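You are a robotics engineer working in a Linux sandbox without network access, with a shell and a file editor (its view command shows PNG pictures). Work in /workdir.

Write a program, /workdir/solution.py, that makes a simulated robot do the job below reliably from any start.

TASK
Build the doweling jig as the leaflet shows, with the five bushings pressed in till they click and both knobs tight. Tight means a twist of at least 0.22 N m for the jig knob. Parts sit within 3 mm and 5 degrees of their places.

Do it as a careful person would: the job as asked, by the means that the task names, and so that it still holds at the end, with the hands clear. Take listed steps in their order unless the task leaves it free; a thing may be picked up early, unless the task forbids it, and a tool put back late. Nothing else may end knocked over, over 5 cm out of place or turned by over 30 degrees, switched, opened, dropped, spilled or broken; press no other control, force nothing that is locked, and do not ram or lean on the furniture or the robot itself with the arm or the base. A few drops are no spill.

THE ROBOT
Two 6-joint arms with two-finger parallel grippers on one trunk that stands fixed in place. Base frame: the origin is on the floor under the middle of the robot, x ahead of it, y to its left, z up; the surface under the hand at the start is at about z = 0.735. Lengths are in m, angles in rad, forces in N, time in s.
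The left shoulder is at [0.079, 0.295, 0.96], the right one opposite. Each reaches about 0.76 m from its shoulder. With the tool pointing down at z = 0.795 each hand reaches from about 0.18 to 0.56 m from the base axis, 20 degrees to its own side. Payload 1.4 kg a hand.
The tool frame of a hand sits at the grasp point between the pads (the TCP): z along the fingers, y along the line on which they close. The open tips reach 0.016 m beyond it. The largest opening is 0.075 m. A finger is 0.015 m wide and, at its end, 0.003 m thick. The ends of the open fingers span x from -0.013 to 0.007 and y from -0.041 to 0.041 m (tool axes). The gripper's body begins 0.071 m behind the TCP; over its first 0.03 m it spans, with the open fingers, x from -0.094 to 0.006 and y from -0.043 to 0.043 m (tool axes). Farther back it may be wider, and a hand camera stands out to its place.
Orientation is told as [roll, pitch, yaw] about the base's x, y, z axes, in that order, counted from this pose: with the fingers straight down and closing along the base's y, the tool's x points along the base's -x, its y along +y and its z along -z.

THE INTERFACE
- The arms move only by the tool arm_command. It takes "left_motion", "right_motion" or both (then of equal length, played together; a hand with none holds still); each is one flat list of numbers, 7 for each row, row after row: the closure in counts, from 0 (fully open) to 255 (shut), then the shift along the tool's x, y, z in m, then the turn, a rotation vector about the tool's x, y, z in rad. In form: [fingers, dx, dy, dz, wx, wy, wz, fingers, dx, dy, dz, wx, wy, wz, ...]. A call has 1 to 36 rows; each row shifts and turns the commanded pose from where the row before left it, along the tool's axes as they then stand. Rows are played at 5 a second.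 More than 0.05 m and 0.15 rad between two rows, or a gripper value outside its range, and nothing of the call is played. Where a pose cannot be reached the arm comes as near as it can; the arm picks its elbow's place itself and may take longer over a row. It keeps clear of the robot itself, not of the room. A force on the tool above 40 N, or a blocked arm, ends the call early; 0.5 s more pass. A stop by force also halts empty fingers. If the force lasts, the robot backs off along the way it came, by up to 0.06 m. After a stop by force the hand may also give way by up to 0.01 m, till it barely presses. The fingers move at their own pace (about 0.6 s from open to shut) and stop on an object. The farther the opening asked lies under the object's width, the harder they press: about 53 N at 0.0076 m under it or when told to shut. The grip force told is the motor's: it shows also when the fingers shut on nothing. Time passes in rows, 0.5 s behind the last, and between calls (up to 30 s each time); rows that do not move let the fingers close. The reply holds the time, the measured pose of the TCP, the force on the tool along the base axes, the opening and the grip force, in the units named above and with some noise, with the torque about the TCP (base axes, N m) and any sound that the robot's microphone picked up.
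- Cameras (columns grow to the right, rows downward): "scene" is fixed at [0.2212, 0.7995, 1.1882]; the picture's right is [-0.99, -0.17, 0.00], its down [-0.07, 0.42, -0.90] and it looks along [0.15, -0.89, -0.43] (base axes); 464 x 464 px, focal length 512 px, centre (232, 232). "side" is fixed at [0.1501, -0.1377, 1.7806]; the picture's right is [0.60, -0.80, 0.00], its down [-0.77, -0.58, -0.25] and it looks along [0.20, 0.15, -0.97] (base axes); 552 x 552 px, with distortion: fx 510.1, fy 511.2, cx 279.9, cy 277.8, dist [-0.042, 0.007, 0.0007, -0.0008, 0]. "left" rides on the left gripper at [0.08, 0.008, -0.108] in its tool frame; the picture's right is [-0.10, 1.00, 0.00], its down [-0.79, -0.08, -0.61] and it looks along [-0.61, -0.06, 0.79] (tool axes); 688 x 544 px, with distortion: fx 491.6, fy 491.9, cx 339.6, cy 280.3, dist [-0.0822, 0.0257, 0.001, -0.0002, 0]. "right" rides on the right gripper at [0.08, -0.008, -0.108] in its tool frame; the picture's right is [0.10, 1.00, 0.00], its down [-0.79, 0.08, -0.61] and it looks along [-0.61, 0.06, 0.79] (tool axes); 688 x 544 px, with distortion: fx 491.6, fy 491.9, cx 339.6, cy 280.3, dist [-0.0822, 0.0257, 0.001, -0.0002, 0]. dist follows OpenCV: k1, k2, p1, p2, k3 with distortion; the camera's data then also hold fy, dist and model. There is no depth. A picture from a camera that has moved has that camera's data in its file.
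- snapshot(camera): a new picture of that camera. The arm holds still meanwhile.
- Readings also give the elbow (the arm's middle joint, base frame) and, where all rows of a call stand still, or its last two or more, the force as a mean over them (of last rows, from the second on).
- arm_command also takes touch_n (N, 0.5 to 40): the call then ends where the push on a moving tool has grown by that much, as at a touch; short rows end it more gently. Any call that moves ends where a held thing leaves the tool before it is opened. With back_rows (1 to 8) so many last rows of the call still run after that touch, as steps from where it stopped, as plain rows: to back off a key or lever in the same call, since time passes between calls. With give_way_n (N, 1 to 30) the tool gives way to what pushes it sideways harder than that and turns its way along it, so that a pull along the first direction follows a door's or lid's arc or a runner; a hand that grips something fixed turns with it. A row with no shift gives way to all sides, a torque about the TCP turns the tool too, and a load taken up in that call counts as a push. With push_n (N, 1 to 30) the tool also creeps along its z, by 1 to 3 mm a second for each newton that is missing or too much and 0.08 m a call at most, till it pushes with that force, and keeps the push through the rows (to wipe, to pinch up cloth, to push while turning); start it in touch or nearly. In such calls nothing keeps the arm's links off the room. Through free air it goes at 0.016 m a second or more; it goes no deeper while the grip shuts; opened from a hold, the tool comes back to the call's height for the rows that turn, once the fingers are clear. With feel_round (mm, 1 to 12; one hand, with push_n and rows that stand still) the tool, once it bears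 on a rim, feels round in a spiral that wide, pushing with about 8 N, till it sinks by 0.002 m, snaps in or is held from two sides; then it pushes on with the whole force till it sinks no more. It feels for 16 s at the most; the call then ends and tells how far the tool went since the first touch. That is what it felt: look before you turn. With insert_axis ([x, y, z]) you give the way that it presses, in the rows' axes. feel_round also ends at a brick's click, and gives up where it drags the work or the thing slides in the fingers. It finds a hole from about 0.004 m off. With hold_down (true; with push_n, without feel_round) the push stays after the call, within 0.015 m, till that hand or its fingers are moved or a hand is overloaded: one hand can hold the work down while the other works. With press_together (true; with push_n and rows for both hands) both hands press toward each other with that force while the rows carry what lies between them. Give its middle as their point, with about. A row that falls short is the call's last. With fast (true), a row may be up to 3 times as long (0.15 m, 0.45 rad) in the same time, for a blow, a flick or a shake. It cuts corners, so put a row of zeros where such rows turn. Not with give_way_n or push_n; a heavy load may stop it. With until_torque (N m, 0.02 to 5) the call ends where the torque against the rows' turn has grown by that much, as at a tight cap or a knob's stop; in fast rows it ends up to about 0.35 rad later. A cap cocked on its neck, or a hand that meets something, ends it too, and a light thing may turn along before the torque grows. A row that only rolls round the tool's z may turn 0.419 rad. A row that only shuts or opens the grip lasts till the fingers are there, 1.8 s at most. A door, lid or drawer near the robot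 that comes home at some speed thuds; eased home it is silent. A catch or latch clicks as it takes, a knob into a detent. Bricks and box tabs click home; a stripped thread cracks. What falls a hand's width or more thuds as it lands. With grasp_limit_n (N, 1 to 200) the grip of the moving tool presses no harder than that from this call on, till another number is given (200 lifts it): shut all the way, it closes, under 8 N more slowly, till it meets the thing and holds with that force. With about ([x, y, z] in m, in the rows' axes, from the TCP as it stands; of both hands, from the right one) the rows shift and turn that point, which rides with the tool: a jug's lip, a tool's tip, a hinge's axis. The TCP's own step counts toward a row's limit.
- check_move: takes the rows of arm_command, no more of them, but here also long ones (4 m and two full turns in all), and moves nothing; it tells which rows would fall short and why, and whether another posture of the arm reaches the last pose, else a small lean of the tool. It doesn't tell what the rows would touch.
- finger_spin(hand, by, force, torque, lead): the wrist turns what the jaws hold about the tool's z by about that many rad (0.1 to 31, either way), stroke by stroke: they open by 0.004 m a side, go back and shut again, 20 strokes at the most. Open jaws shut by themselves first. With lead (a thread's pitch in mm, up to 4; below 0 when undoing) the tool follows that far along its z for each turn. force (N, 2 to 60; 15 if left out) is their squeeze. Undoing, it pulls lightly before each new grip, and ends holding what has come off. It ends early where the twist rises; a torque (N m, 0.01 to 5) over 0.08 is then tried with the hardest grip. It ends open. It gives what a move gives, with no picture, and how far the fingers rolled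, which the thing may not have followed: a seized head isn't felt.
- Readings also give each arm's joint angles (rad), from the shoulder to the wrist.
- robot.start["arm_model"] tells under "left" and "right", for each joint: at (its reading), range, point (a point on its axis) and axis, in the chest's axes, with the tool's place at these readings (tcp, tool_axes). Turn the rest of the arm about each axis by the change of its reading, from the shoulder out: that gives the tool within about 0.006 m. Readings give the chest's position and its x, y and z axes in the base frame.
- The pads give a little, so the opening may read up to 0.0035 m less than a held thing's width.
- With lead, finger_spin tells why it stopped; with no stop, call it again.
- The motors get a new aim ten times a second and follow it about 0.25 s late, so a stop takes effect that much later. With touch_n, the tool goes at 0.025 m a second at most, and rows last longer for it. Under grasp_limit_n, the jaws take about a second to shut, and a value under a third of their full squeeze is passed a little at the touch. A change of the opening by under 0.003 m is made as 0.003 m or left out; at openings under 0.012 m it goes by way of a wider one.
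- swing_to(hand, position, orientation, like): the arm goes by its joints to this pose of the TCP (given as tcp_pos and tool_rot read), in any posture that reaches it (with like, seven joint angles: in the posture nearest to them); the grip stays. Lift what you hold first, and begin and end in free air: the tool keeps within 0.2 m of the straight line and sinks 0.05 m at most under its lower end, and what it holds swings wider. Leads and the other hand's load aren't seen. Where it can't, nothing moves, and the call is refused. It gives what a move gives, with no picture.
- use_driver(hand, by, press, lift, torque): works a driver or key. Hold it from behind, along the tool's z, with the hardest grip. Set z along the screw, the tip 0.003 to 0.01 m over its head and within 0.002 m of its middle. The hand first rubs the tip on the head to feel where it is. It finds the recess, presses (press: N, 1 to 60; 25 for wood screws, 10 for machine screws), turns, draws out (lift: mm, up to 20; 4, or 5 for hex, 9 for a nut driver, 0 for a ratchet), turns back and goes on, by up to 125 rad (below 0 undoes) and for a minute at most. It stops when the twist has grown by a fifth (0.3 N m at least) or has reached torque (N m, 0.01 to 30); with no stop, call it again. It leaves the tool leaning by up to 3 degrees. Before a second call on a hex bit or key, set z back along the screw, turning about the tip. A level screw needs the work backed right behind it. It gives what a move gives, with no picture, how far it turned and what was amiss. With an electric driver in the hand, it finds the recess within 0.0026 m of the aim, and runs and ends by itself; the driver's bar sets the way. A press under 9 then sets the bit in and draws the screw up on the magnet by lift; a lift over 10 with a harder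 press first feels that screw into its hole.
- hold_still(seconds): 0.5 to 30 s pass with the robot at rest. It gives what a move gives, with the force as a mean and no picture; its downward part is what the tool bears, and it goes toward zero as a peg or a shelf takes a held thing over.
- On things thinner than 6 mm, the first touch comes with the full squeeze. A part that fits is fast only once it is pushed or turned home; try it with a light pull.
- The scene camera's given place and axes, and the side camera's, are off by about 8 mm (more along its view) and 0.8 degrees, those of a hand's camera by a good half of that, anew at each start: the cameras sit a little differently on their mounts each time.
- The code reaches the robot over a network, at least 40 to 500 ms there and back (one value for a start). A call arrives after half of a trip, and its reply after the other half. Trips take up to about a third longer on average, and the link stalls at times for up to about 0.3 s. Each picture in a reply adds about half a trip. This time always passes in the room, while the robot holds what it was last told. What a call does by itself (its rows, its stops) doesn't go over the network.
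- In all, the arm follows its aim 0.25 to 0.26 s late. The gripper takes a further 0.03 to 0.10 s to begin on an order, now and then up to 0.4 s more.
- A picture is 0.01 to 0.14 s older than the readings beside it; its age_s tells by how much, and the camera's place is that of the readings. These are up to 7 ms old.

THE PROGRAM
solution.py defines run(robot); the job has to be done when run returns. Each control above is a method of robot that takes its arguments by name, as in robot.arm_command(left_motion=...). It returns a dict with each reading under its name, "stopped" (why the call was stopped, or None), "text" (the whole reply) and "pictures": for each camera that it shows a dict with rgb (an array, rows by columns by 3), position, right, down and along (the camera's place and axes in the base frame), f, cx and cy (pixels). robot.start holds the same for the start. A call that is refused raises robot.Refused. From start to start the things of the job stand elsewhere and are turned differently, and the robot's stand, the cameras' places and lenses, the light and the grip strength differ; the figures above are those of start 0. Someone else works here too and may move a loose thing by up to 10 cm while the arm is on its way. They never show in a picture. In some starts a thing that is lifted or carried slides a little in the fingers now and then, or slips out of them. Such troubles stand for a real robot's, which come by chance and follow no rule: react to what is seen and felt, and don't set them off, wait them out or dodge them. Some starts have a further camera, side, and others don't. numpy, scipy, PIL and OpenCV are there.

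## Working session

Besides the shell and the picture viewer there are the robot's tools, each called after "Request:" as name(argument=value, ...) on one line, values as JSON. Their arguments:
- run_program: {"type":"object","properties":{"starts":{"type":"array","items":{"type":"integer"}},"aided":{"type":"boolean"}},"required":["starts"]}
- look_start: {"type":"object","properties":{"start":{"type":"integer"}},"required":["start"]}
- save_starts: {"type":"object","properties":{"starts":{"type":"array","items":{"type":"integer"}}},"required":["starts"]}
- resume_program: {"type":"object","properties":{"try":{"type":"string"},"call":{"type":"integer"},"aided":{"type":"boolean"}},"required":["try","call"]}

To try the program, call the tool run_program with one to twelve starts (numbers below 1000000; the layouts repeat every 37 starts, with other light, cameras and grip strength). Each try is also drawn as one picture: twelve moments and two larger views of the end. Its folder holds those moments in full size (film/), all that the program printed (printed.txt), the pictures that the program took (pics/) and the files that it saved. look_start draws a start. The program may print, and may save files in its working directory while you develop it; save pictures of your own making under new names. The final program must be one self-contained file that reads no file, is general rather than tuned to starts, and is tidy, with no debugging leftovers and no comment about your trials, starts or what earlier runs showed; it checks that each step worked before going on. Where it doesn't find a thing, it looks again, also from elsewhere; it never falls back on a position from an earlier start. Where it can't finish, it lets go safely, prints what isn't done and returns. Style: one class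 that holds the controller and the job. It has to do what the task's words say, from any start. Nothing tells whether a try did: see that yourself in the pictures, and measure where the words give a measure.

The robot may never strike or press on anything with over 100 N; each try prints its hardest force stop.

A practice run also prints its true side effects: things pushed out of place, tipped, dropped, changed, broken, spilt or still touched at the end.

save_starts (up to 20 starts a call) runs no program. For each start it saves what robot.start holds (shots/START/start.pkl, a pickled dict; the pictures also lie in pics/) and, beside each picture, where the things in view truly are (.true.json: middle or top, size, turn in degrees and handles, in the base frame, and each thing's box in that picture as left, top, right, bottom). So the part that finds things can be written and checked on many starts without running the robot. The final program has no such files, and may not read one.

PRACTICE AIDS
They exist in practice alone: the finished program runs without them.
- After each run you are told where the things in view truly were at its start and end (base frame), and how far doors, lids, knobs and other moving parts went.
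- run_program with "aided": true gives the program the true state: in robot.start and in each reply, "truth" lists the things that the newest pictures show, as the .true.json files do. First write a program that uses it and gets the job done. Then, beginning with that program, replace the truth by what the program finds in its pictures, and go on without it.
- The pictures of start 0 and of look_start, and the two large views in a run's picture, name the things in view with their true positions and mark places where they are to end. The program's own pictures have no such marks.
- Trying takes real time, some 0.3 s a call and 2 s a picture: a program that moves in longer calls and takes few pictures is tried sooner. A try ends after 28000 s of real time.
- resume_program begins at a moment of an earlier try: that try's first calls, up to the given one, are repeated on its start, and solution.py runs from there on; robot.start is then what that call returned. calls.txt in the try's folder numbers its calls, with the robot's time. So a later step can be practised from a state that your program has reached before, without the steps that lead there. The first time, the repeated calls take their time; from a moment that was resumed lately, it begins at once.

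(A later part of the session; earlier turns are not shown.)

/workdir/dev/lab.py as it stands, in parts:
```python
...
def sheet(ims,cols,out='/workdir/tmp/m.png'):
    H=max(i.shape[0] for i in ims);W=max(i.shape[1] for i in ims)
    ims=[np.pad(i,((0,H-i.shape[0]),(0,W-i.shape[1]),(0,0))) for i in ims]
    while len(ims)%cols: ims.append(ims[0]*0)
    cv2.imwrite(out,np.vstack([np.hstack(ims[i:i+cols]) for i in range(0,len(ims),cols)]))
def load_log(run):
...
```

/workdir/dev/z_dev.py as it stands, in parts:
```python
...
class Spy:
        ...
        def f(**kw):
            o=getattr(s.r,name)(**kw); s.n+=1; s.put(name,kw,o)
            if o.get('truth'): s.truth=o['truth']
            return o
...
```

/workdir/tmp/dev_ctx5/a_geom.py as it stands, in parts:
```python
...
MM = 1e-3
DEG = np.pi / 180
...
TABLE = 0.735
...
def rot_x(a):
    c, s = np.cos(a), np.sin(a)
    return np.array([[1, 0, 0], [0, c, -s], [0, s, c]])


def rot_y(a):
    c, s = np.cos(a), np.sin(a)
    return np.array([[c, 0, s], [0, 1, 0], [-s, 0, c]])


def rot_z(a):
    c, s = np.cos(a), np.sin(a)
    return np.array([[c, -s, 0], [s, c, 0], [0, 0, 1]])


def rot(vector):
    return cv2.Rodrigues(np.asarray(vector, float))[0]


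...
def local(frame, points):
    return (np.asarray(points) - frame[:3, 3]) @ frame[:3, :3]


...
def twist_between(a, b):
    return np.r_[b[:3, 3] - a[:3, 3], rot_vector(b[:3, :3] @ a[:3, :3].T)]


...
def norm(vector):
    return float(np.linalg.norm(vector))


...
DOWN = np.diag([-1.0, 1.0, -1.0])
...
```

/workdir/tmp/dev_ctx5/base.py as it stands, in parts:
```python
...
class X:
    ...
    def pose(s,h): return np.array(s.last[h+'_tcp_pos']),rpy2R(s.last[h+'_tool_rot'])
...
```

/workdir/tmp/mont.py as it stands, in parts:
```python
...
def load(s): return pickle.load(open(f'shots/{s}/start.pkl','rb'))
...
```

```bash
cd /workdir && sleep 240; ls -la tmp/ev_all_*; cat > tmp/evf.py <<'E'
import sys,pickle,numpy as np
np.set_printoptions(precision=2,suppress=True,linewidth=170)
R=sum((pickle.load(open(f'/workdir/tmp/ev_all_{h}.pkl','rb')) for h in (0,1)),[])
for a,b in (1.2,.3),(1.6,.3),(1.2,.15):
  print(a,b)
  for r in R: f=r['feat']; r['s']=-1 if f is None else f[0]*(1+a*f[4])-b*f[3]-f[2]
  for k in dict.fromkeys(r['kind'] for r in R):
        P=[r['s'] for r in R if r['kind']==k==r['label'] and r['nv']]
        N=[r['s'] for r in R if r['kind']==k and r['label']=='-']
        W=[r['s'] for r in R if r['kind']==k and r['label'] not in('-',k)]
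        print(k[:6].ljust(6),'pos',np.sort(P)[[0,1,2,len(P)//2]],'neg',np.sort(N)[::-1][[0,1,4]],'other',np.sort(W)[::-1][:2])
E
pgrep -f tmp/ev.py; python3 tmp/evf.py
```

```text
-rw-r--r-- 1 agent agent 946652 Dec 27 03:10 tmp/ev_all_0.pkl
-rw-r--r-- 1 agent agent 863062 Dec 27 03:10 tmp/ev_all_1.pkl
5369
1.2 0.3
stop   pos [-0.57  0.93  0.99  1.13] neg [0.38 0.3  0.22] other [0.07 0.03]
spacer pos [0.8  0.83 0.87 1.31] neg [ 0.21 -0.07 -0.09] other [-0.05 -0.06]
washer pos [0.67 0.75 0.82 1.1 ] neg [0.17 0.15 0.13] other [0.73 0.71]
knob   pos [0.64 0.82 0.94 1.28] neg [0.29 0.26 0.19] other [0.49 0.32]
small  pos [0.43 0.53 0.56 0.84] neg [0.35 0.35 0.32] other [0.35 0.35]
medium pos [0.35 0.41 0.42 0.57] neg [0.46 0.41 0.34] other [0.45 0.37]
large  pos [0.95 0.97 0.98 1.2 ] neg [0.18 0.16 0.11] other [0.4 0.4]
1.6 0.3
stop   pos [-0.58  1.03  1.13  1.29] neg [0.42 0.33 0.25] other [0.11 0.06]
spacer pos [0.81 0.91 0.94 1.47] neg [ 0.24 -0.05 -0.07] other [-0.03 -0.04]
washer pos [0.75 0.78 0.89 1.24] neg [0.19 0.19 0.14] other [0.84 0.84]
knob   pos [0.67 0.89 1.06 1.44] neg [0.32 0.29 0.22] other [0.56 0.36]
small  pos [0.47 0.59 0.64 0.96] neg [0.4  0.39 0.37] other [0.43 0.43]
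medium pos [0.39 0.46 0.47 0.64] neg [0.48 0.44 0.36] other [0.49 0.42]
large  pos [1.08 1.1  1.13 1.38] neg [0.2  0.19 0.12] other [0.52 0.51]
1.2 0.15
stop   pos [-0.56  0.94  1.    1.13] neg [0.4  0.32 0.23] other [0.09 0.07]
spacer pos [0.85 0.85 0.88 1.31] neg [ 0.22 -0.03 -0.05] other [-0.01 -0.03]
washer pos [0.71 0.8  0.83 1.13] neg [0.2  0.19 0.17] other [0.74 0.73]
knob   pos [0.67 0.87 0.95 1.29] neg [0.3  0.28 0.21] other [0.49 0.32]
small  pos [0.48 0.57 0.61 0.85] neg [0.37 0.37 0.37] other [0.4  0.39]
medium pos [0.38 0.43 0.45 0.58] neg [0.48 0.43 0.38] other [0.49 0.41]
large  pos [0.95 0.97 0.98 1.21] neg [0.22 0.22 0.14] other [0.41 0.4 ]
```

```bash
cd /workdir && cat > tmp/rel.py <<'E'
# rel.py run name n0 n1 : true pose of a thing in the true bed frame, call by call
exec(open('/workdir/dev/lab.py').read())
run,name,a,b=sys.argv[1],sys.argv[2],int(sys.argv[3]),int(sys.argv[4]); hand=sys.argv[5]; bed=None
for n,call,kw,o in load_log(run):
    T=o.get('truth') or []
    bed=next((t for t in T if t['name']=='jig bed'),bed)
    if a<=n<=b:
        B=pose((*bed['centre'][:2],TABLE),rot_z(bed['yaw']*DEG)); c=[t for t in T if name in t['name']]
        tcp=np.array(o.get(hand+'_tcp_pos',[0,0,0])); 
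        if c: t=min(c,key=lambda t:norm(t['centre']-tcp)); s=f"{local(B,t['centre'])/MM} yaw {t['yaw']-bed['yaw']} tilt {t['tilt']}"
        else: s=''
        print(n,call[:4],len(kw.get(hand+'_motion',[]))//7,s,'bed',bed['centre'][:2],bed['yaw'],'tcp',tcp*1000,o.get(hand+'_force'))
E
python3 tmp/rel.py 017_start0 'guide bar' 350 400 right; awk '/^\[3(4[89]|[5-9][0-9]) /' runs/017_start0/printed.txt | cut -c1-150
```

```text
350 arm_ 2 [  4.25 -14.63 130.  ] yaw -2.0 tilt 0 bed [0.438, -0.061] -83.0 tcp [426.2 -65.3 875.7] [1.9, 0.3, -0.5]
351 snap 0 [  4.25 -14.63 130.  ] yaw -2.0 tilt 0 bed [0.438, -0.061] -83.0 tcp [0 0 0] None
352 arm_ 2 [  2.51 -12.4  126.  ] yaw 0.0 tilt 1 bed [0.438, -0.061] -83.0 tcp [428.5 -62.8 871.3] [1.4, -0.2, -0.2]
353 arm_ 2 [  3.38 -13.51 123.  ] yaw 0.0 tilt 1 bed [0.438, -0.061] -83.0 tcp [426.6 -62.9 868.4] [-0.8, -0.3, -0.9]
354 snap 0 [  3.38 -13.51 123.  ] yaw 0.0 tilt 1 bed [0.438, -0.061] -83.0 tcp [0 0 0] None
355 arm_ 2 [  4.25 -14.63 119.  ] yaw 0.0 tilt 0 bed [0.438, -0.061] -83.0 tcp [425.5 -63.  864.9] [-0.3, -0.6, -0.3]
356 arm_ 2 [  3.26 -14.5  119.  ] yaw 0.0 tilt 0 bed [0.438, -0.061] -83.0 tcp [426.  -63.6 864.5] [-2.0, -1.1, 0.1]
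357 arm_ 2 [  3.26 -14.5  119.  ] yaw 0.0 tilt 0 bed [0.438, -0.061] -83.0 tcp [425.9 -63.3 864.4] [-1.6, -1.1, 1.6]
358 arm_ 2 [  3.26 -14.5  119.  ] yaw 0.0 tilt 0 bed [0.438, -0.061] -83.0 tcp [425.8 -63.1 864.3] [-0.2, -1.7, 3.5]
359 arm_ 2 [  3.26 -14.5  119.  ] yaw 0.0 tilt 0 bed [0.438, -0.061] -83.0 tcp [425.9 -63.  864.2] [-2.0, -1.3, 2.4]
360 arm_ 35 [  0.64 -11.16 119.  ] yaw 1.0 tilt 1 bed [0.438, -0.061] -83.0 tcp [428.9 -61.2 864.3] [-1.8, -1.6, 1.4]
361 arm_ 2 [  0.64 -11.16 119.  ] yaw 1.0 tilt 1 bed [0.438, -0.061] -83.0 tcp [429.1 -61.5 864.3] [1.2, 1.1, 2.7]
362 arm_ 2 [  0.64 -11.16 119.  ] yaw 1.0 tilt 1 bed [0.438, -0.061] -83.0 tcp [428.7 -61.7 864. ] [-2.6, 0.5, 1.8]
363 arm_ 2 [  0.64 -11.16 119.  ] yaw 1.0 tilt 1 bed [0.438, -0.061] -83.0 tcp [428.5 -61.5 864.2] [-0.1, 0.6, 3.3]
364 arm_ 2 [  0.64 -11.16 119.  ] yaw 1.0 tilt 1 bed [0.438, -0.061] -83.0 tcp [428.3 -61.5 864.4] [1.3, 1.7, 3.3]
365 arm_ 35 [  4.63 -19.71 120.  ] yaw 0.0 tilt 1 bed [0.438, -0.061] -83.0 tcp [420.4 -65.8 864.5] [-0.7, 0.2, 1.0]
366 arm_ 2 [  4.75 -18.72 119.  ] yaw 0.0 tilt 1 bed [0.438, -0.061] -83.0 tcp [421.5 -65.2 864.1] [-1.7, -1.4, 2.3]
367 arm_ 2 [  4.75 -18.72 119.  ] yaw 0.0 tilt 1 bed [0.438, -0.061] -83.0 tcp [421.8 -64.6 864.2] [0.3, -0.3, 5.0]
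368 arm_ 2 [  4.75 -18.72 119.  ] yaw 0.0 tilt 1 bed [0.438, -0.061] -83.0 tcp [422.5 -65.4 864.1] [-2.0, -1.4, 3.1]
369 arm_ 2 [  3.5  -12.52 119.  ] yaw 0.0 tilt 1 bed [0.438, -0.061] -83.0 tcp [428.3 -63.  864.1] [-1.3, -0.5, 3.5]
370 arm_ 2 [  3.5  -12.52 119.  ] yaw 0.0 tilt 1 bed [0.438, -0.061] -83.0 tcp [427.7 -62.  864.6] [-1.1, -1.4, 1.0]
371 arm_ 3 [  4.13 -15.62 120.  ] yaw 0.0 tilt 0 bed [0.438, -0.061] -83.0 tcp [425.  -63.9 865.8] [0.2, 0.3, -0.9]
372 arm_ 2 [  3.26 -14.5  125.  ] yaw 1.0 tilt 0 bed [0.438, -0.061] -83.0 tcp [426.3 -63.5 870.9] [0.0, 0.0, -0.9]
373 snap 0 [  3.26 -14.5  125.  ] yaw 1.0 tilt 0 bed [0.438, -0.061] -83.0 tcp [0 0 0] None
374 arm_ 2 [  3.26 -14.5  123.  ] yaw 0.0 tilt 1 bed [0.438, -0.061] -83.0 tcp [426.2 -62.8 868.7] [1.9, -0.1, 0.1]
375 arm_ 2 [  3.26 -14.5  123.  ] yaw 0.0 tilt 0 bed [0.438, -0.061] -83.0 tcp [425.8 -63.6 868.8] [-1.1, -0.2, -2.0]
376 arm_ 2 [  3.38 -13.51 123.  ] yaw 0.0 tilt 0 bed [0.438, -0.061] -83.0 tcp [426.5 -63.1 868.5] [-1.3, -0.8, -0.9]
377 snap 0 [  3.38 -13.51 123.  ] yaw 0.0 tilt 0 bed [0.438, -0.061] -83.0 tcp [0 0 0] None
378 arm_ 2 [  3.38 -13.51 122.  ] yaw 0.0 tilt 0 bed [0.438, -0.061] -83.0 tcp [427.  -63.3 868.2] [2.1, 1.8, -1.2]
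379 arm_ 2 [  4.25 -14.63 120.  ] yaw 0.0 tilt 0 bed [0.438, -0.061] -83.0 tcp [425.5 -63.5 865.8] [1.3, 0.8, -0.5]
380 arm_ 2 [  4.25 -14.63 119.  ] yaw 0.0 tilt 0 bed [0.438, -0.061] -83.0 tcp [426.1 -63.4 865.2] [1.3, 0.6, 0.0]
381 arm_ 2 [  4.25 -14.63 120.  ] yaw 0.0 tilt 0 bed [0.438, -0.061] -83.0 tcp [425.9 -63.6 865.2] [1.2, 0.8, -1.9]
382 arm_ 2 [  4.13 -15.62 120.  ] yaw 0.0 tilt 0 bed [0.438, -0.061] -83.0 tcp [425.1 -63.5 865.4] [0.5, 0.4, -2.0]
383 arm_ 2 [  4.13 -15.62 120.  ] yaw 0.0 tilt 0 bed [0.438, -0.061] -83.0 tcp [425.3 -63.9 865.3] [0.4, 0.8, -1.7]
384 arm_ 2 [  3.38 -13.51 119.  ] yaw 0.0 tilt 0 bed [0.438, -0.061] -83.0 tcp [426.3 -62.8 864.8] [0.7, 0.1, 0.0]
385 arm_ 2 [  3.26 -14.5  119.  ] yaw 0.0 tilt 1 bed [0.438, -0.061] -83.0 tcp [426.4 -63.1 864.7] [1.6, 0.2, 2.6]
386 arm_ 2 [  3.26 -14.5  119.  ] yaw 0.0 tilt 1 bed [0.438, -0.061] -83.0 tcp [426.1 -62.7 864.6] [0.7, 0.0, 2.0]
387 arm_ 35 [  2.26 -14.38 119.  ] yaw 0.0 tilt 1 bed [0.438, -0.061] -83.0 tcp [426.3 -62.2 864.8] [-1.9, -1.2, -0.7]
388 arm_ 2 [  1.27 -14.26 119.  ] yaw 0.0 tilt 1 bed [0.438, -0.061] -83.0 tcp [426.4 -61.9 864.6] [-1.6, -0.4, 1.2]
389 arm_ 2 [  1.27 -14.26 119.  ] yaw 0.0 tilt 1 bed [0.438, -0.061] -83.0 tcp [426.6 -62.4 864.5] [-1.0, -0.2, 0.9]
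390 arm_ 2 [  1.27 -14.26 119.  ] yaw 0.0 tilt 1 bed [0.438, -0.061] -83.0 tcp [426.6 -62.4 864.6] [1.6, 1.8, 1.5]
391 arm_ 2 [  1.27 -14.26 119.  ] yaw 0.0 tilt 1 bed [0.438, -0.061] -83.0 tcp [426.5 -62.6 864.6] [1.3, 0.9, 1.0]
392 arm_ 35 [  4.88 -17.73 120.  ] yaw 0.0 tilt 1 bed [0.438, -0.061] -83.0 tcp [423.  -65.8 864.7] [0.3, -0.4, 0.1]
393 arm_ 2 [  4.01 -16.61 119.  ] yaw 0.0 tilt 0 bed [0.438, -0.061] -83.0 tcp [423.2 -64.3 864.7] [-0.1, -0.3, 0.6]
394 arm_ 2 [  4.13 -15.62 119.  ] yaw 0.0 tilt 0 bed [0.438, -0.061] -83.0 tcp [425.1 -63.6 864.2] [-1.3, -0.2, -0.2]
395 arm_ 2 [  4.13 -15.62 119.  ] yaw 0.0 tilt 0 bed [0.438, -0.061] -83.0 tcp [425.2 -63.3 864.3] [0.2, 0.5, 3.2]
396 arm_ 2 [  4.13 -15.62 119.  ] yaw 0.0 tilt 0 bed [0.438, -0.061] -83.0 tcp [425.2 -63.3 864.3] [1.3, -0.5, 2.5]
397 arm_ 2 [  2.26 -14.38 119.  ] yaw 0.0 tilt 0 bed [0.438, -0.061] -83.0 tcp [425.3 -61.5 864.7] [1.8, -0.1, -0.8]
398 arm_ 3 [  3.01 -16.49 122.  ] yaw 0.0 tilt 0 bed [0.438, -0.061] -83.0 tcp [424.3 -63.8 867.4] [-1.6, -0.6, -1.2]
399 arm_ 2 [  3.13 -15.5  126.  ] yaw 0.0 tilt 0 bed [0.438, -0.061] -83.0 tcp [425.8 -63.8 872.1] [2.1, 2.1, -1.8]
400 snap 0 [  3.13 -15.5  126.  ] yaw 0.0 tilt 0 bed [0.438, -0.061] -83.0 tcp [0 0 0] None
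[348 610s]   picked bar width 37.4/38 53.1
[351 614s]   sight bed 0.98 in tool [-1.83 -0.25  0.56] [-0.23  0.17 -2.  ]
[351 614s]   sight bar 0.90 in tool [-0.08 -0.02 -0.39] [ 0.02  0.04 -0.11]
[354 618s]   sight bed 0.91 in tool [0.2  1.34 1.09] [-0.29  0.13 -0.53]
[354 618s]   sight bar 0.91 in tool [-0.03  0.01  0.04] [-0.01 -0.03  0.01]
[369 650s]   feed 14 calls from [-0.31  0.39 38.44] [ 0.02 -0.11 -0.09] to [ 2.64  0.38 37.58] [-1.3, -0.5, 3.5] TRUE [0.426, -0.066, 0.854] y-83.0 t1
[373 654s]   sight bed 0.98 in tool [-0.21 -0.23  0.01] [-0.01  0.02 -0.26]
[373 654s]   sight bar 0.90 in tool [-0.   -0.02 -0.06] [ 0.03 -0.14 -0.02]
[377 658s]   sight bed 0.90 in tool [-1.02  0.88 -0.63] [-0.08 -0.02 -0.33]
[377 658s]   sight bar 0.91 in tool [ 0.01 -0.01 -0.01] [ 0.04  0.   -0.01]
[396 695s]   feed 14 calls from [-0.65 -0.2  37.58] [-0.05  0.11  0.1 ] to [-0.53  0.01 36.47] [1.3, -0.5, 2.5] TRUE [0.423, -0.067, 0.854] y-83.0 t0
```

```bash
cd /workdir && python3 - <<'E'
exec(open('/workdir/dev/lab.py').read())
last=None
for n,call,kw,o in load_log('017_start0'):
    b=[(t['centre'],t['yaw']) for t in o.get('truth') or [] if t['name']=='jig bed']
    if b and b!=last: print(n,call,b); last=b
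    if 340<n<360: print('   ',n,call,[t['name'] for t in o.get('truth') or []][:6])
sheet([cv2.imread(f'/workdir/runs/017_start0/v{n}.jpg') for n in (351,354)],2)
E
python3 tmp/evf.py | head -8
```

```text
0 start [([0.433, -0.066, 0.79], -85.0)]
306 arm_command [([0.432, -0.066, 0.79], -85.0)]
335 arm_command [([0.438, -0.061, 0.79], -83.0)]
    341 arm_command ['jig bed', 'jig fence', 'jig stop', 'guide bar', 'turned spacer', 'thick jig washer']
    342 arm_command ['jig bed', 'jig fence', 'jig stop', 'guide bar', 'turned spacer', 'thick jig washer']
    343 arm_command ['jig bed', 'jig fence', 'jig stop', 'guide bar', 'turned spacer', 'thick jig washer']
    344 arm_command ['jig bed', 'jig fence', 'jig stop', 'guide bar', 'turned spacer', 'thick jig washer']
    345 arm_command ['jig bed', 'jig fence', 'jig stop', 'guide bar', 'turned spacer', 'thick jig washer']
    346 arm_command ['jig bed', 'jig fence', 'jig stop', 'guide bar', 'turned spacer', 'thick jig washer']
    347 arm_command ['jig bed', 'jig fence', 'jig stop', 'guide bar', 'turned spacer', 'thick jig washer']
    348 arm_command ['jig bed', 'jig fence', 'jig stop', 'guide bar', 'turned spacer', 'thick jig washer']
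    349 arm_command ['jig bed', 'jig fence', 'jig stop', 'guide bar', 'turned spacer', 'thick jig washer']
    350 arm_command ['jig bed', 'jig fence', 'jig stop', 'guide bar', 'turned spacer', 'thick jig washer']
    351 snapshot ['jig bed', 'jig fence', 'jig stop', 'guide bar', 'turned spacer', 'thick jig washer']
    352 arm_command ['jig bed', 'jig fence', 'jig stop', 'guide bar', 'turned spacer', 'thick jig washer']
    353 arm_command ['jig bed', 'jig fence', 'jig stop', 'guide bar', 'turned spacer', 'thick jig washer']
    354 snapshot ['jig bed', 'jig fence', 'jig stop', 'guide bar', 'turned spacer', 'thick jig washer']
    355 arm_command ['jig bed', 'jig fence', 'jig stop', 'guide bar', 'turned spacer', 'thick jig washer']
    356 arm_command ['jig bed', 'jig fence', 'jig stop', 'guide bar', 'turned spacer', 'thick jig washer']
    357 arm_command ['jig bed', 'jig fence', 'jig stop', 'guide bar', 'turned spacer', 'thick jig washer']
    358 arm_command ['jig bed', 'jig fence', 'jig stop', 'guide bar', 'turned spacer', 'thick jig washer']
    359 arm_command ['jig bed', 'jig fence', 'jig stop', 'guide bar', 'turned spacer', 'thick jig washer']
420 arm_command [([0.434, -0.062, 0.79], -81.0)]
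428 snapshot [([0.434, -0.063, 0.79], -81.0)]
1.2 0.3
stop   pos [-0.57  0.93  0.99  1.13] neg [0.38 0.3  0.22] other [0.07 0.03]
spacer pos [0.8  0.83 0.87 1.31] neg [ 0.21 -0.07 -0.09] other [-0.05 -0.06]
washer pos [0.67 0.75 0.82 1.1 ] neg [0.17 0.15 0.13] other [0.73 0.71]
knob   pos [0.64 0.82 0.94 1.28] neg [0.29 0.26 0.19] other [0.49 0.32]
small  pos [0.43 0.53 0.56 0.84] neg [0.35 0.35 0.32] other [0.35 0.35]
medium pos [0.35 0.41 0.42 0.57] neg [0.46 0.41 0.34] other [0.45 0.37]
large  pos [0.95 0.97 0.98 1.2 ] neg [0.18 0.16 0.11] other [0.4 0.4]
```

View /workdir/tmp/m.png

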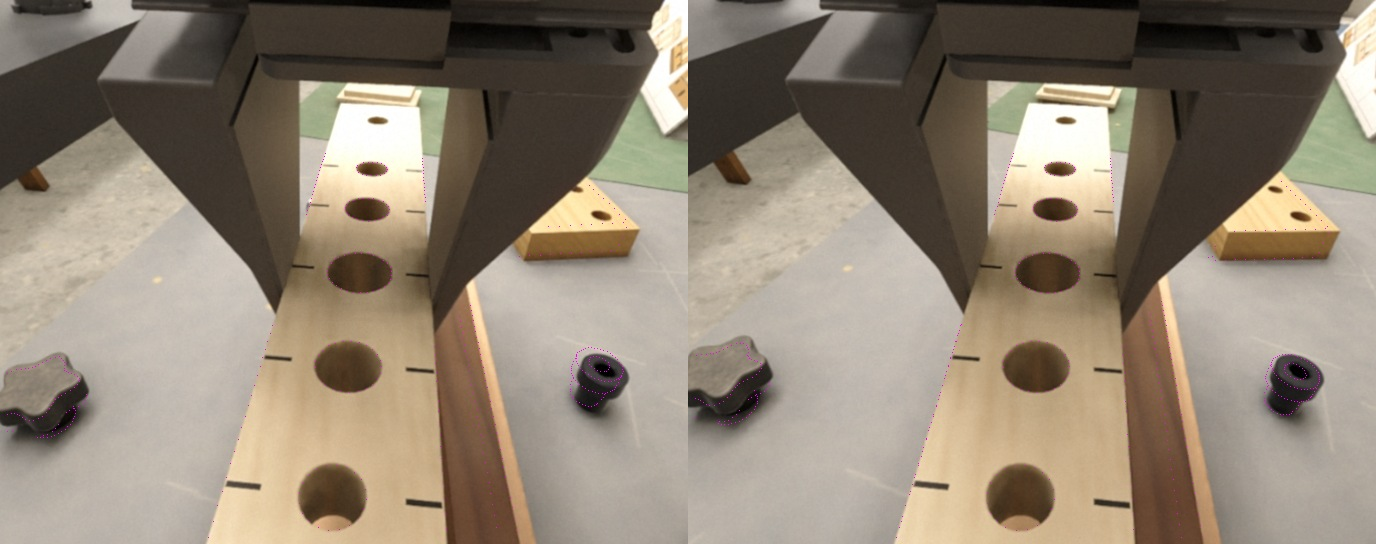

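```bash
cd /workdir && python3 tmp/rel.py 017_start0 'turned spacer' 276 336 left | cut -c1-150 | awk 'NR<8 || NR%3==0 || NR>52'; sed -n 335,338p runs/017_start0/calls.txt | cut -c1-200
```

```text
276 snap 0 [-110.07   -7.44   52.  ] yaw 69.0 tilt 0 bed [0.433, -0.066] -85.0 tcp [0 0 0] None
277 arm_ 2 [108.67  -8.5  129.  ] yaw -1.0 tilt 0 bed [0.433, -0.066] -85.0 tcp [ 425.7 -178.4  881.8] [0.8, -1.5, 0.0]
278 arm_ 2 [109.58  -9.59 130.  ] yaw -1.0 tilt 0 bed [0.433, -0.066] -85.0 tcp [ 425.2 -179.4  882.5] [0.5, -0.7, -0.2]
279 arm_ 2 [110.58  -9.67 133.  ] yaw -1.0 tilt 0 bed [0.433, -0.066] -85.0 tcp [ 426.8 -179.8  885.5] [-2.1, 4.1, -2.0]
280 snap 0 [-110.07   -7.44   52.  ] yaw 69.0 tilt 0 bed [0.433, -0.066] -85.0 tcp [0 0 0] None
281 arm_ 2 [109.67  -8.59 132.  ] yaw -1.0 tilt 0 bed [0.433, -0.066] -85.0 tcp [ 426.2 -178.9  884.7] [1.0, -2.1, 0.7]
282 arm_ 2 [108.59  -9.5  131.  ] yaw -1.0 tilt 0 bed [0.433, -0.066] -85.0 tcp [ 426.7 -177.7  884. ] [0.5, -1.7, -0.5]
284 arm_ 2 [109.67  -8.59 132.  ] yaw -1.0 tilt 0 bed [0.433, -0.066] -85.0 tcp [ 427.6 -178.6  884.4] [0.4, -0.1, -0.1]
287 arm_ 2 [109.67  -8.59 127.  ] yaw -1.0 tilt 0 bed [0.433, -0.066] -85.0 tcp [ 427.  -178.3  879.3] [-0.5, -0.7, 0.4]
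290 arm_ 2 [109.76  -7.59 126.  ] yaw -1.0 tilt 0 bed [0.433, -0.066] -85.0 tcp [ 427.8 -178.2  877.9] [-0.6, -0.9, -0.8]
293 arm_ 2 [109.67  -8.59 121.  ] yaw -1.0 tilt 0 bed [0.433, -0.066] -85.0 tcp [ 427.2 -178.4  873.5] [-1.3, 0.8, -0.8]
296 arm_ 2 [109.76  -7.59 121.  ] yaw -1.0 tilt 0 bed [0.433, -0.066] -85.0 tcp [ 428.  -177.9  872.9] [-0.6, 0.4, -0.6]
299 arm_ 2 [109.67  -8.59 117.  ] yaw -1.0 tilt 0 bed [0.433, -0.066] -85.0 tcp [ 427.3 -178.3  870.3] [1.7, -2.1, 0.1]
302 arm_ 2 [109.67  -8.59 114.  ] yaw 0.0 tilt 0 bed [0.433, -0.066] -85.0 tcp [ 427.2 -178.3  865.8] [-0.3, 1.3, -1.2]
305 arm_ 2 [109.67  -8.59 113.  ] yaw 0.0 tilt 0 bed [0.433, -0.066] -85.0 tcp [ 427.5 -178.3  865.2] [2.1, -0.9, -0.2]
308 arm_ 2 [109.67  -8.59 112.  ] yaw -1.0 tilt 0 bed [0.432, -0.066] -85.0 tcp [ 426.5 -178.   864.5] [1.5, -0.1, 2.7]
311 arm_ 2 [109.67  -8.59 108.  ] yaw 0.0 tilt 0 bed [0.432, -0.066] -85.0 tcp [ 427.3 -177.8  859.8] [-2.1, 1.9, -0.3]
314 arm_ 2 [109.67  -8.59  97.  ] yaw 0.0 tilt 0 bed [0.432, -0.066] -85.0 tcp [ 426.9 -178.1  849.9] [0.4, -0.5, 0.7]
317 arm_ 2 [109.67  -8.59  90.  ] yaw 0.0 tilt 0 bed [0.432, -0.066] -85.0 tcp [ 427.1 -178.3  841.8] [-1.0, 0.7, 0.1]
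320 arm_ 2 [109.76  -7.59  85.  ] yaw 0.0 tilt 0 bed [0.432, -0.066] -85.0 tcp [ 427.1 -179.1  837. ] [-0.3, -0.7, 0.4]
323 arm_ 2 [109.67  -8.59  78.  ] yaw 0.0 tilt 0 bed [0.432, -0.066] -85.0 tcp [ 427.  -178.5  830.1] [-1.6, 0.9, 0.5]
326 arm_ 2 [109.67  -8.59  68.  ] yaw 0.0 tilt 0 bed [0.432, -0.066] -85.0 tcp [ 427.  -178.8  819.8] [-0.6, 0.8, -0.7]
328 arm_ 2 [109.76  -7.59  61.  ] yaw 0.0 tilt 0 bed [0.432, -0.066] -85.0 tcp [ 427.4 -178.9  812.8] [-3.8, 3.5, -0.4]
329 arm_ 2 [109.76  -7.59  57.  ] yaw 0.0 tilt 0 bed [0.432, -0.066] -85.0 tcp [ 427.7 -179.1  809.6] [0.9, -0.9, 0.7]
330 arm_ 2 [109.76  -7.59  54.  ] yaw 0.0 tilt 0 bed [0.432, -0.066] -85.0 tcp [ 427.2 -178.6  806. ] [-2.1, 1.4, -0.6]
331 arm_ 2 [109.76  -7.59  52.  ] yaw 0.0 tilt 1 bed [0.432, -0.066] -85.0 tcp [ 428.1 -178.9  804.2] [-2.6, 1.6, 0.3]
332 arm_ 2 [109.76  -7.59  52.  ] yaw 0.0 tilt 0 bed [0.432, -0.066] -85.0 tcp [ 430.  -180.4  805.8] [0.2, 0.8, -0.2]
333 snap 0 [-109.98   -6.44   52.  ] yaw 69.0 tilt 0 bed [0.432, -0.066] -85.0 tcp [0 0 0] None
334 arm_ 3 [109.76  -7.59  52.  ] yaw 0.0 tilt 0 bed [0.432, -0.066] -85.0 tcp [ 430.8 -176.5  828.6] [2.3, -4.2, -0.9]
335 arm_ 21 [-109.75   -7.68   52.  ] yaw 70.0 tilt 0 bed [0.438, -0.061] -83.0 tcp [247.9 421.2 988.1] [0.6, 0.3, -0.3]
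336 arm_ 0 [-109.75   -7.68   52.  ] yaw 70.0 tilt 0 bed [0.438, -0.061] -83.0 tcp [247.7 421.2 988. ] [0.8, 1.4, 0.4]
335 589.3 s arm_command
336 594.8 s arm_command
337 596.2 s arm_command
338 596.5 s snapshot
```

```bash
cd /workdir && for s in 20 1 14; do grep -v "  sight \|sightings\|look_at\|found\|press \|checkpoint" runs/017_start$s/printed.txt | cut -c1-160 | awk '/survey/{p=1} p' | head -48 | grep -v "out of reach"; echo; done; python3 tmp/evf.py | head -8
```

```text
[45 82s] survey 193 s real; lacking ['small bushing', 'medium bushing']
[90 164s] survey 126 s real; lacking ['small bushing', 'medium bushing']
[140 248s] survey 137 s real; lacking ['small bushing', 'medium bushing']
[140 248s] plan stop right cost 1.8 stage False lean 35>35 roll 6 aslant 0 0s
[143 253s]   refind stop -0.61 TRUE [0.612, -0.233, 0.749] y-19.0 t0
[143 253s]   picked stop width 44.0/22 0.1
[143 253s] MISHAP the stop is not where it was
Trying again: the stop is not where it was.
[148 259s] plan stop right cost 1.8 stage False lean 35>35 roll 6 aslant 0 0s
[151 265s]   refind stop 0.65 TRUE [0.612, -0.233, 0.749] y-19.0 t0
[160 275s]   picked stop width 21.3/22 55.5
[180 296s]   feed 10 calls from [-0.51 -0.34 15.55] [-0.14  0.05  0.09] to [-0.41  0.9   1.19] [0.4, -0.1, 0.1] TRUE [0.474, 0.031, 0.782] y-97.0 t1
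[184 300s] plan fence right cost 2.0 stage False lean 35>35 roll 6 aslant 0 1s
[187 306s]   refind fence 0.73 TRUE [0.582, -0.092, 0.751] y-92.0 t0
[195 315s]   picked fence width 19.4/20 56.3
[215 340s]   feed 10 calls from [-2.18  0.15 15.33] [-0.18  0.5   0.23] to [0.09 0.01 1.37] [1.4, 1.1, 0.5] TRUE [0.509, -0.044, 0.785] y-96.0 t1
[219 343s] plan spacer left cost 0.7 stage False lean 35>35 roll 0 aslant 0 0s
[223 352s]   refind spacer 0.63 TRUE [0.625, 0.16, 0.755] y150.0 t0
[232 362s]   picked spacer width 27.3/30 56.5
[261 397s]   feed 23 calls from [-0.31  0.05 79.75] [ 0.04 -0.21  0.3 ] to [0.1  0.31 0.15] [0.7, -0.5, 1.0] TRUE [0.486, 0.069, 0.787] y-167.0 t0
[265 401s] plan spacer left cost 1.1 stage False lean 40>40 roll 0 aslant 0 0s
[268 405s]   refind spacer 0.67 TRUE [0.642, 0.257, 0.755] y-46.0 t0
[278 415s]   picked spacer width 27.8/30 56.2
[310 448s]   feed 21 calls from [ 0.21 -0.57 80.53] [-0.02 -0.   -0.05] to [-0.4  -0.95  0.66] [3.6, -3.6, 1.3] TRUE [0.461, -0.149, 0.787] y-126.0 t1
[314 451s] plan bar right cost 0.2 stage False lean 20>20 roll 0 aslant 0 0s
[318 462s]   refind bar 0.8 TRUE [0.326, -0.008, 0.745] y87.0 t0
[324 468s]   picked bar width 37.5/38 55.8
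[359 516s]   feed 28 calls from [ 0.04 -0.36 38.66] [ 0.05  0.14 -0.14] to [0.18 0.12 1.48] [-2.1, -0.8, 1.2] TRUE [0.474, -0.039, 0.819] y84.0 t1
[363 519s] plan small bushing left cost 1.1 stage False lean 24>55 roll 0 aslant 0 1s
[367 527s]   refind small bushing 0.61 TRUE [0.392, 0.158, 0.743] y-123.0 t79
[373 534s]   picked small bushing width 15.4/17 56.4
[390 566s]   feed 11 calls from [ 0.06 -0.19 16.7 ] [ 0.25 -0.29 -0.03] to [-2.7  -0.04  2.62] [0.0, -1.5, 1.8] TRUE [0.48, 0.023, 0.826] y-137.0 t4
[403 582s]   ! arm_command None ['heard: snap']
Not done: medium bushing, large bushing, medium bushing, small bushing, washer, washer, knob, knob.

[47 106s] survey 198 s real; lacking ['medium bushing']
[92 186s] survey 114 s real; lacking ['medium bushing']
[140 274s] survey 132 s real; lacking ['medium bushing']
[140 274s] plan stop right cost 0.2 stage False lean 20>20 roll 0 aslant 0 1s
[143 279s]   refind stop 0.81 TRUE [0.339, -0.299, 0.749] y1.0 t0
[147 285s]   picked stop width 21.1/22 58.1
[164 306s]   feed 6 calls from [-0.62 -0.6  14.13] [-0.26  0.22 -0.01] to [ 0.13  0.82 -0.03] [0.0, 0.0, 2.4] TRUE [0.428, -0.143, 0.781] y94.0 t0
[168 311s] plan fence right cost 1.9 stage False lean 13>5 roll 12 aslant 0 1s
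[171 317s]   refind fence 0.8 TRUE [0.584, -0.071, 0.751] y-87.0 t0
[181 330s]   picked fence width 19.4/20 57.9
[203 368s]   feed 13 calls from [ 0.07  0.6  17.16] [-0.05 -0.09  0.17] to [-0.96 -0.46  0.28] [-1.8, -1.0, 2.3] TRUE [0.476, -0.209, 0.784] y-86.0 t1
[207 372s] plan spacer left cost 0.4 stage False lean 25>25 roll 0 aslant 0 1s
[211 380s]   refind spacer 0.81 TRUE [0.339, 0.183, 0.755] y-156.0 t0
[215 386s]   picked spacer width 27.0/30 58.0
[239 415s]   feed 12 calls from [ 0.73 -0.31 79.83] [-0.07 -0.22 -0.15] to [-0.2   0.51 -0.27] [0.9, -1.9, 1.8] TRUE [0.432, -0.102, 0.787] y-167.0 t1
[243 419s] plan spacer right cost 1.2 stage False lean 45>45 roll 0 aslant 0 0s
[247 430s]   refind spacer 0.37 TRUE [0.568, 0.077, 0.755] y174.0 t0
[253 439s]   picked spacer width 28.8/30 58.2
[280 472s]   feed 15 calls from [ 0.15 -0.01 79.54] [-0.12  0.03 -0.02] to [-0.34  0.26  1.06] [-1.6, 0.9, 0.3] TRUE [0.449, -0.322, 0.788] y-150.0 t0
[284 477s] plan bar right cost 0.0 stage False lean 0>0 roll 0 aslant 0 1s
[287 482s]   refind bar 0.74 TRUE [0.341, -0.114, 0.745] y88.0 t0
[294 492s]   picked bar width 37.4/38 57.7
[295 493s]   ! arm_command stopped in row 4 (right hand): the held thing left the tool; the commanded pose is now the measured one ['stopped in row 4 (right han
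[296 495s] MISHAP the bar slipped out
Trying again: the bar slipped out.
[301 500s] plan bar right cost 1.4 stage False lean 0>0 roll 0 aslant 0 0s
[304 506s]   refind bar 0.63 TRUE [0.363, -0.108, 0.745] y90.0 t0
[312 517s]   picked bar width 37.4/38 58.1
[328 539s]   feed 10 calls from [ 0.44  0.22 39.89] [-0.04 -0.32 -0.1 ] to [ 0.19 -0.21  0.65] [0.3, -0.1, -0.5] TRUE [0.442, -0.211, 0.817] y-86.0 t0
[332 544s] plan small bushing right cost 1.3 stage False lean 14>65 roll 0 aslant 0 2s
[335 550s]   refind small bushing -1.0 TRUE [0.323, -0.213, 0.743] y154.0 t79
[335 550s]   picked small bushing width 38.5/17 0.1
[335 550s] MISHAP the small bushing is not where it was
Trying again: the small bushing is not where it was.
[346 567s] plan small bushing right cost 0.9 stage False lean 39>40 roll 0 aslant 0 3s
[349 576s]   refind small bushing 0.5 TRUE [0.323, -0.213, 0.743] y154.0 t79
[358 588s]   picked small bushing width 15.4/17 57.6
[380 630s]   feed 14 calls from [ 0.18  0.11 17.93] [-0.14 -0.25 -0.08] to [-0.05  0.63  5.39] [-0.2, 0.2, -0.5] TRUE [0.437, -0.15, 0.836] y36.0 t4
[393 646s]   ! arm_command None ['heard: snap']
[394 648s] plan medium bushing left cost 3.6 stage False lean 40>41 roll 0 aslant 0 0s
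[398 656s]   refind medium bushing 0.42 TRUE [0.688, 0.091, 0.744] y-34.0 t79
[408 669s]   picked medium bushing width 19.4/23 57.6

[43 79s] survey 190 s real; lacking ['knob', 'medium bushing']
[88 156s] survey 116 s real; lacking ['knob', 'medium bushing']
[138 240s] survey 129 s real; lacking ['medium bushing']
[138 240s] plan stop right cost 0.2 stage False lean 20>20 roll 0 aslant 0 0s
[141 246s]   refind stop 0.8 TRUE [0.515, -0.325, 0.749] y111.0 t0
[141 246s]   picked stop width 44.0/22 0.2
[141 246s] MISHAP the hand did not get to the stop
Trying again: the hand did not get to the stop.
[143 249s] plan stop right cost 1.1 stage False lean 0>0 roll 0 aslant 0 0s
[146 254s]   refind stop 0.72 TRUE [0.515, -0.325, 0.749] y111.0 t0
[152 261s]   picked stop width 21.4/22 51.0
[169 277s]   feed 5 calls from [-1.86 -0.08 13.92] [ 0.03  0.13 -0.02] to [ 0.27 -0.35  0.62] [3.6, 2.2, -1.2] TRUE [0.424, -0.069, 0.782] y84.0 t0
[173 281s] plan fence right cost 0.1 stage False lean 15>15 roll 0 aslant 0 2s
[176 287s]   refind fence 0.48 TRUE [0.541, -0.19, 0.751] y-101.0 t0
[185 297s]   picked fence width 19.5/20 51.3
[207 318s]   feed 10 calls from [-0.24 -0.54 15.98] [-0.06  0.21  0.12] to [-1.04  0.21 -0.03] [-0.3, 0.0, 1.0] TRUE [0.46, -0.143, 0.784] y-97.0 t1
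[211 321s] plan spacer right cost 0.0 stage False lean 0>0 roll 0 aslant 0 1s
[214 328s]   refind spacer 0.79 TRUE [0.293, 0.1, 0.755] y-123.0 t0
[223 337s]   picked spacer width 28.2/30 51.0
[259 380s]   feed 24 calls from [ 0.17 -0.05 78.76] [-0.03  0.05  0.05] to [-0.33  0.05 -0.32] [-0.4, -0.2, 0.6] TRUE [0.436, -0.029, 0.787] y-178.0 t0
[263 384s] plan spacer right cost 0.0 stage False lean 0>0 roll 0 aslant 0 1s
[266 389s]   refind spacer 0.51 TRUE [0.243, -0.005, 0.755] y-150.0 t0
[272 396s]   picked spacer width 27.0/30 50.8
[293 425s]   feed 16 calls from [ 0.64 -0.14 78.95] [-0.02  0.2  -0.2 ] to [-0.28  0.1  -0.26] [-0.6, -0.3, 3.0] TRUE [0.412, -0.248, 0.787] y104.0 t0
[297 428s] plan bar right cost 0.0 stage False lean 0>0 roll 0 aslant 0 1s
[300 436s]   refind bar 0.62 TRUE [0.312, -0.127, 0.745] y-98.0 t0
[306 443s]   picked bar width 37.4/38 50.8
[327 470s]   feed 15 calls from [-0.17 -0.28 38.77] [ 0.2  -0.18  0.08] to [-0.44 -0.18  1.34] [-1.0, 1.5, 1.4] TRUE [0.424, -0.139, 0.819] y-96.0 t1
[331 474s] plan small bushing left cost 1.9 stage False lean 17>65 roll 0 aslant 0 2s
[335 483s]   refind small bushing 0.1 TRUE [0.307, 0.035, 0.743] y173.0 t79
[335 483s]   picked small bushing width 39.0/17 0.0
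[335 483s] MISHAP the small bushing is not where it was
Trying again: the small bushing is not where it was.
on.py", line 979, in identify
    looks = np.array([self.surroundings(view, kind, frame) for view in views])
                      ~~~~~~~~~~~~~~~~~^^^^^^^^^^^^^^^^^^^
  File "solution.py", line 956, in surroundings
    paint_out(outside, project(view, camera, place(frame, outline([solid], eye, 0.002)[0])), 1)
    ~~~~~~~~~^^^^^^^^^^^^^^^^^^^^^^^^^^^^^^^^^^^^^^^^^^^^^^^^^^^^^^^^^^^^^^^^^^^^^^^^^^^^^^^^^^
  File "solution.py", line 551, in paint_out
    cv2.fillConvexPoly(free, hull, 0)
    ~~~~~~~~~~~~~~~~~~^^^^^^^^^^^^^^^
cv2.error: OpenCV(4.12.0) /io/opencv/modules/imgproc/src/drawing.cpp:2404: error: (-215:Assertion failed) points.checkVector(2, CV_32S) >= 0 in function 'fillCo

1.2 0.3
stop   pos [-0.55  0.93  1.    1.18] neg [0.34 0.31 0.22] other [0.07 0.03]
spacer pos [0.8  0.84 0.87 1.33] neg [ 0.23 -0.07 -0.09] other [ 0.19 -0.04]
washer pos [0.69 0.75 0.82 1.1 ] neg [0.15 0.15 0.13] other [0.73 0.71]
knob   pos [0.65 0.82 0.93 1.28] neg [0.25 0.24 0.2 ] other [0.47 0.31]
small  pos [0.53 0.59 0.62 0.86] neg [0.35 0.33 0.31] other [0.35 0.35]
medium pos [0.35 0.41 0.42 0.57] neg [0.46 0.38 0.32] other [0.37 0.37]
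large  pos [0.95 0.95 0.97 1.19] neg [0.14 0.12 0.09] other [0.4 0.4]
```

```bash
cd /workdir && cat > tmp/lead.py <<'E'
exec(open('/workdir/dev/lab.py').read())
run,hand,a,b=sys.argv[1],sys.argv[2],int(sys.argv[3]),int(sys.argv[4]); L=load_log(run)
def rt(o): r,p,y=o[hand+'_tool_rot']; return pose(o[hand+'_tcp_pos'],rot_z(y)@rot_y(p)@rot_x(r)@DOWN)
C=rt(L[0][3])
for n,call,kw,o in L[1:]:
    if call!='arm_command': continue
    rows=np.reshape(kw.get(hand+'_motion',[]),(-1,7))
    for r in rows: C=C@pose(r[1:4],rot(r[4:]))
    t=twist_between(rt(o),C); ex=[l[:330] for l in o['text'].split('\n') if 'reach' in l or 'stopped' in l]
    if a<=n<=b and (len(rows) or ex): print(n,len(rows),t[:3]/MM,t[3:]/DEG,ex)
    if len(rows) and (o['stopped'] or f'{hand} hand out of reach' in o['text']): C=rt(o)
E
python3 tmp/lead.py 017_start14 right 40 146; python3 tmp/lead.py 017_start20 right 120 152
```

```text
44 25 [ 1.   0.3 -1.2] [0.11 0.2  0.17] ['left hand out of reach, approached as far as the arm can: row 23 (row 23: joint 4 at its end (1 is at the shoulder); short by 0.007 m and 0.105 rad)']
47 6 [ 2.4 -1.6 -1. ] [-0.4   0.01 -0.12] []
50 23 [-0.6  1.2  0.1] [ 0.23  0.1  -0.14] []
53 5 [ 1.9 -2.4 -0.3] [-0.34  0.3   0.04] []
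56 11 [ 0.4 -0.9 -0.3] [ 0.1  -0.53 -0.02] []
59 13 [-1.1  0.3 -0.2] [ 0.36 -0.   -0.54] []
62 11 [-1.49 -0.66 -0.9 ] [-0.25 -0.04 -0.04] []
70 7 [-0.92 -1.2  -3.71] [ 0.24  0.37 -0.27] []
71 1 [-0.92 -1.2  -3.71] [ 0.24  0.37 -0.27] []
73 7 [ 0.44 -1.27  3.54] [-0.43  0.    0.1 ] []
89 15 [22.3  3.6  0.8] [ 1.56 -2.16 10.83] ['right hand out of reach, approached as far as the arm can: row 12 (row 12: joint 4 at its end (1 is at the shoulder); short by 0.006 m and 0.052 rad)']
92 6 [ 1.2 -0.2  1.2] [-0.44 -0.21 -0.73] []
95 23 [0.  1.7 2. ] [-0.06 -0.11 -0.72] []
98 5 [-0.6 -1.9  1.1] [-0.4   0.12 -0.69] ['left hand out of reach, approached as far as the arm can: row 3 (row 3: joint 4 at its end (1 is at the shoulder); short by 0.024 m and 0.035 rad)']
101 12 [-43.2 -65.4   4.6] [ 2.65 -1.18 -3.75] ['left hand out of reach, approached as far as the arm can: row 2 (row 2: joint 4 at its end (1 is at the shoulder); short by 0.006 m and 0.07 rad)']
104 20 [-42.2 -65.5   2.4] [ 2.61 -0.68 -3.93] []
107 11 [-40.73 -56.1    0.02] [ 2.28 -1.05 -3.25] []
111 2 [-40.53 -56.2    0.12] [ 2.28 -1.05 -3.25] []
115 2 [-40.53 -56.2    0.12] [ 2.28 -1.05 -3.25] []
119 2 [-40.33 -56.4    0.32] [ 2.22 -1.16 -3.25] []
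124 7 [-25.26 -49.16   6.73] [ 2.38 -0.47 -3.41] []
125 1 [-25.26 -49.16   6.73] [ 2.38 -0.47 -3.41] []
127 7 [-39.33 -56.8    4.52] [ 2.23 -1.15 -3.71] []
132 7 [-28.8  -48.23   5.42] [ 2.55 -0.35 -3.34] []
133 1 [-28.7  -48.23   5.32] [ 2.44 -0.33 -3.31] []
135 7 [-41.13 -56.9    2.72] [ 2.23 -1.15 -3.43] []
140 9 [-27.68 -65.59   5.53] [ 2.72 -1.04 -2.87] []
142 5 [-27.4 -65.7   9.1] [ 2.27 -0.58 -3.51] []
143 2 [-26.33 -66.26  19.46] [ 2.42 -1.48 -3.6 ] []
144 8 [ -70.47 -172.9   -16.95] [-2.65 15.94 -9.46] ["right hand out of reach, approached as far as the arm can: row 2 (row 2: the arm can't take that pose from this posture; short by 0.024 m and 0.035 rad)"]
145 14 [ 4.33 -1.4   4.87] [ 0.09 -0.58  0.51] []
121 2 [-41.23 -58.09   0.16] [ 2.23 -0.88 -3.35] []
125 2 [-41.13 -58.09   0.26] [ 2.23 -0.88 -3.35] []
129 2 [-41.13 -58.09   0.26] [ 2.23 -0.88 -3.35] []
133 2 [-41.03 -58.19   0.26] [ 2.23 -0.88 -3.35] []
138 10 [-36.55 -73.31  -1.1 ] [ 2.41 -0.58 -3.46] []
139 1 [-36.55 -73.41  -1.  ] [ 2.41 -0.58 -3.57] []
141 12 [-20.03 -27.89   0.63] [ 6.15 -6.06 15.94] ["right hand out of reach, approached as far as the arm can: row 9 (row 9: the arm can't take that pose from this posture; short by 0.009 m and 0.07 rad)"]
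142 4 [ -8.07  -3.82 -10.76] [-0.19  2.66 -0.59] []
144 2 [ 3.2 -2.3  4.8] [-0.11  0.03 -0.4 ] []
145 2 [-1.87 -1.75  7.1 ] [-0.12  0.61 -0.41] []
146 12 [-3.7  -0.6   2.79] [-0.64  1.26 -0.21] []
147 1 [-3.7  -0.7   2.89] [-0.64  1.26 -0.21] []
149 12 [-4.03 -2.57 -2.38] [-0.1   1.24 -1.22] []
150 3 [-7.6  -4.26 -5.13] [-0.49  1.9  -1.05] []
152 2 [-6.49 -4.09 -3.41] [-0.75  1.52 -1.02] []
```

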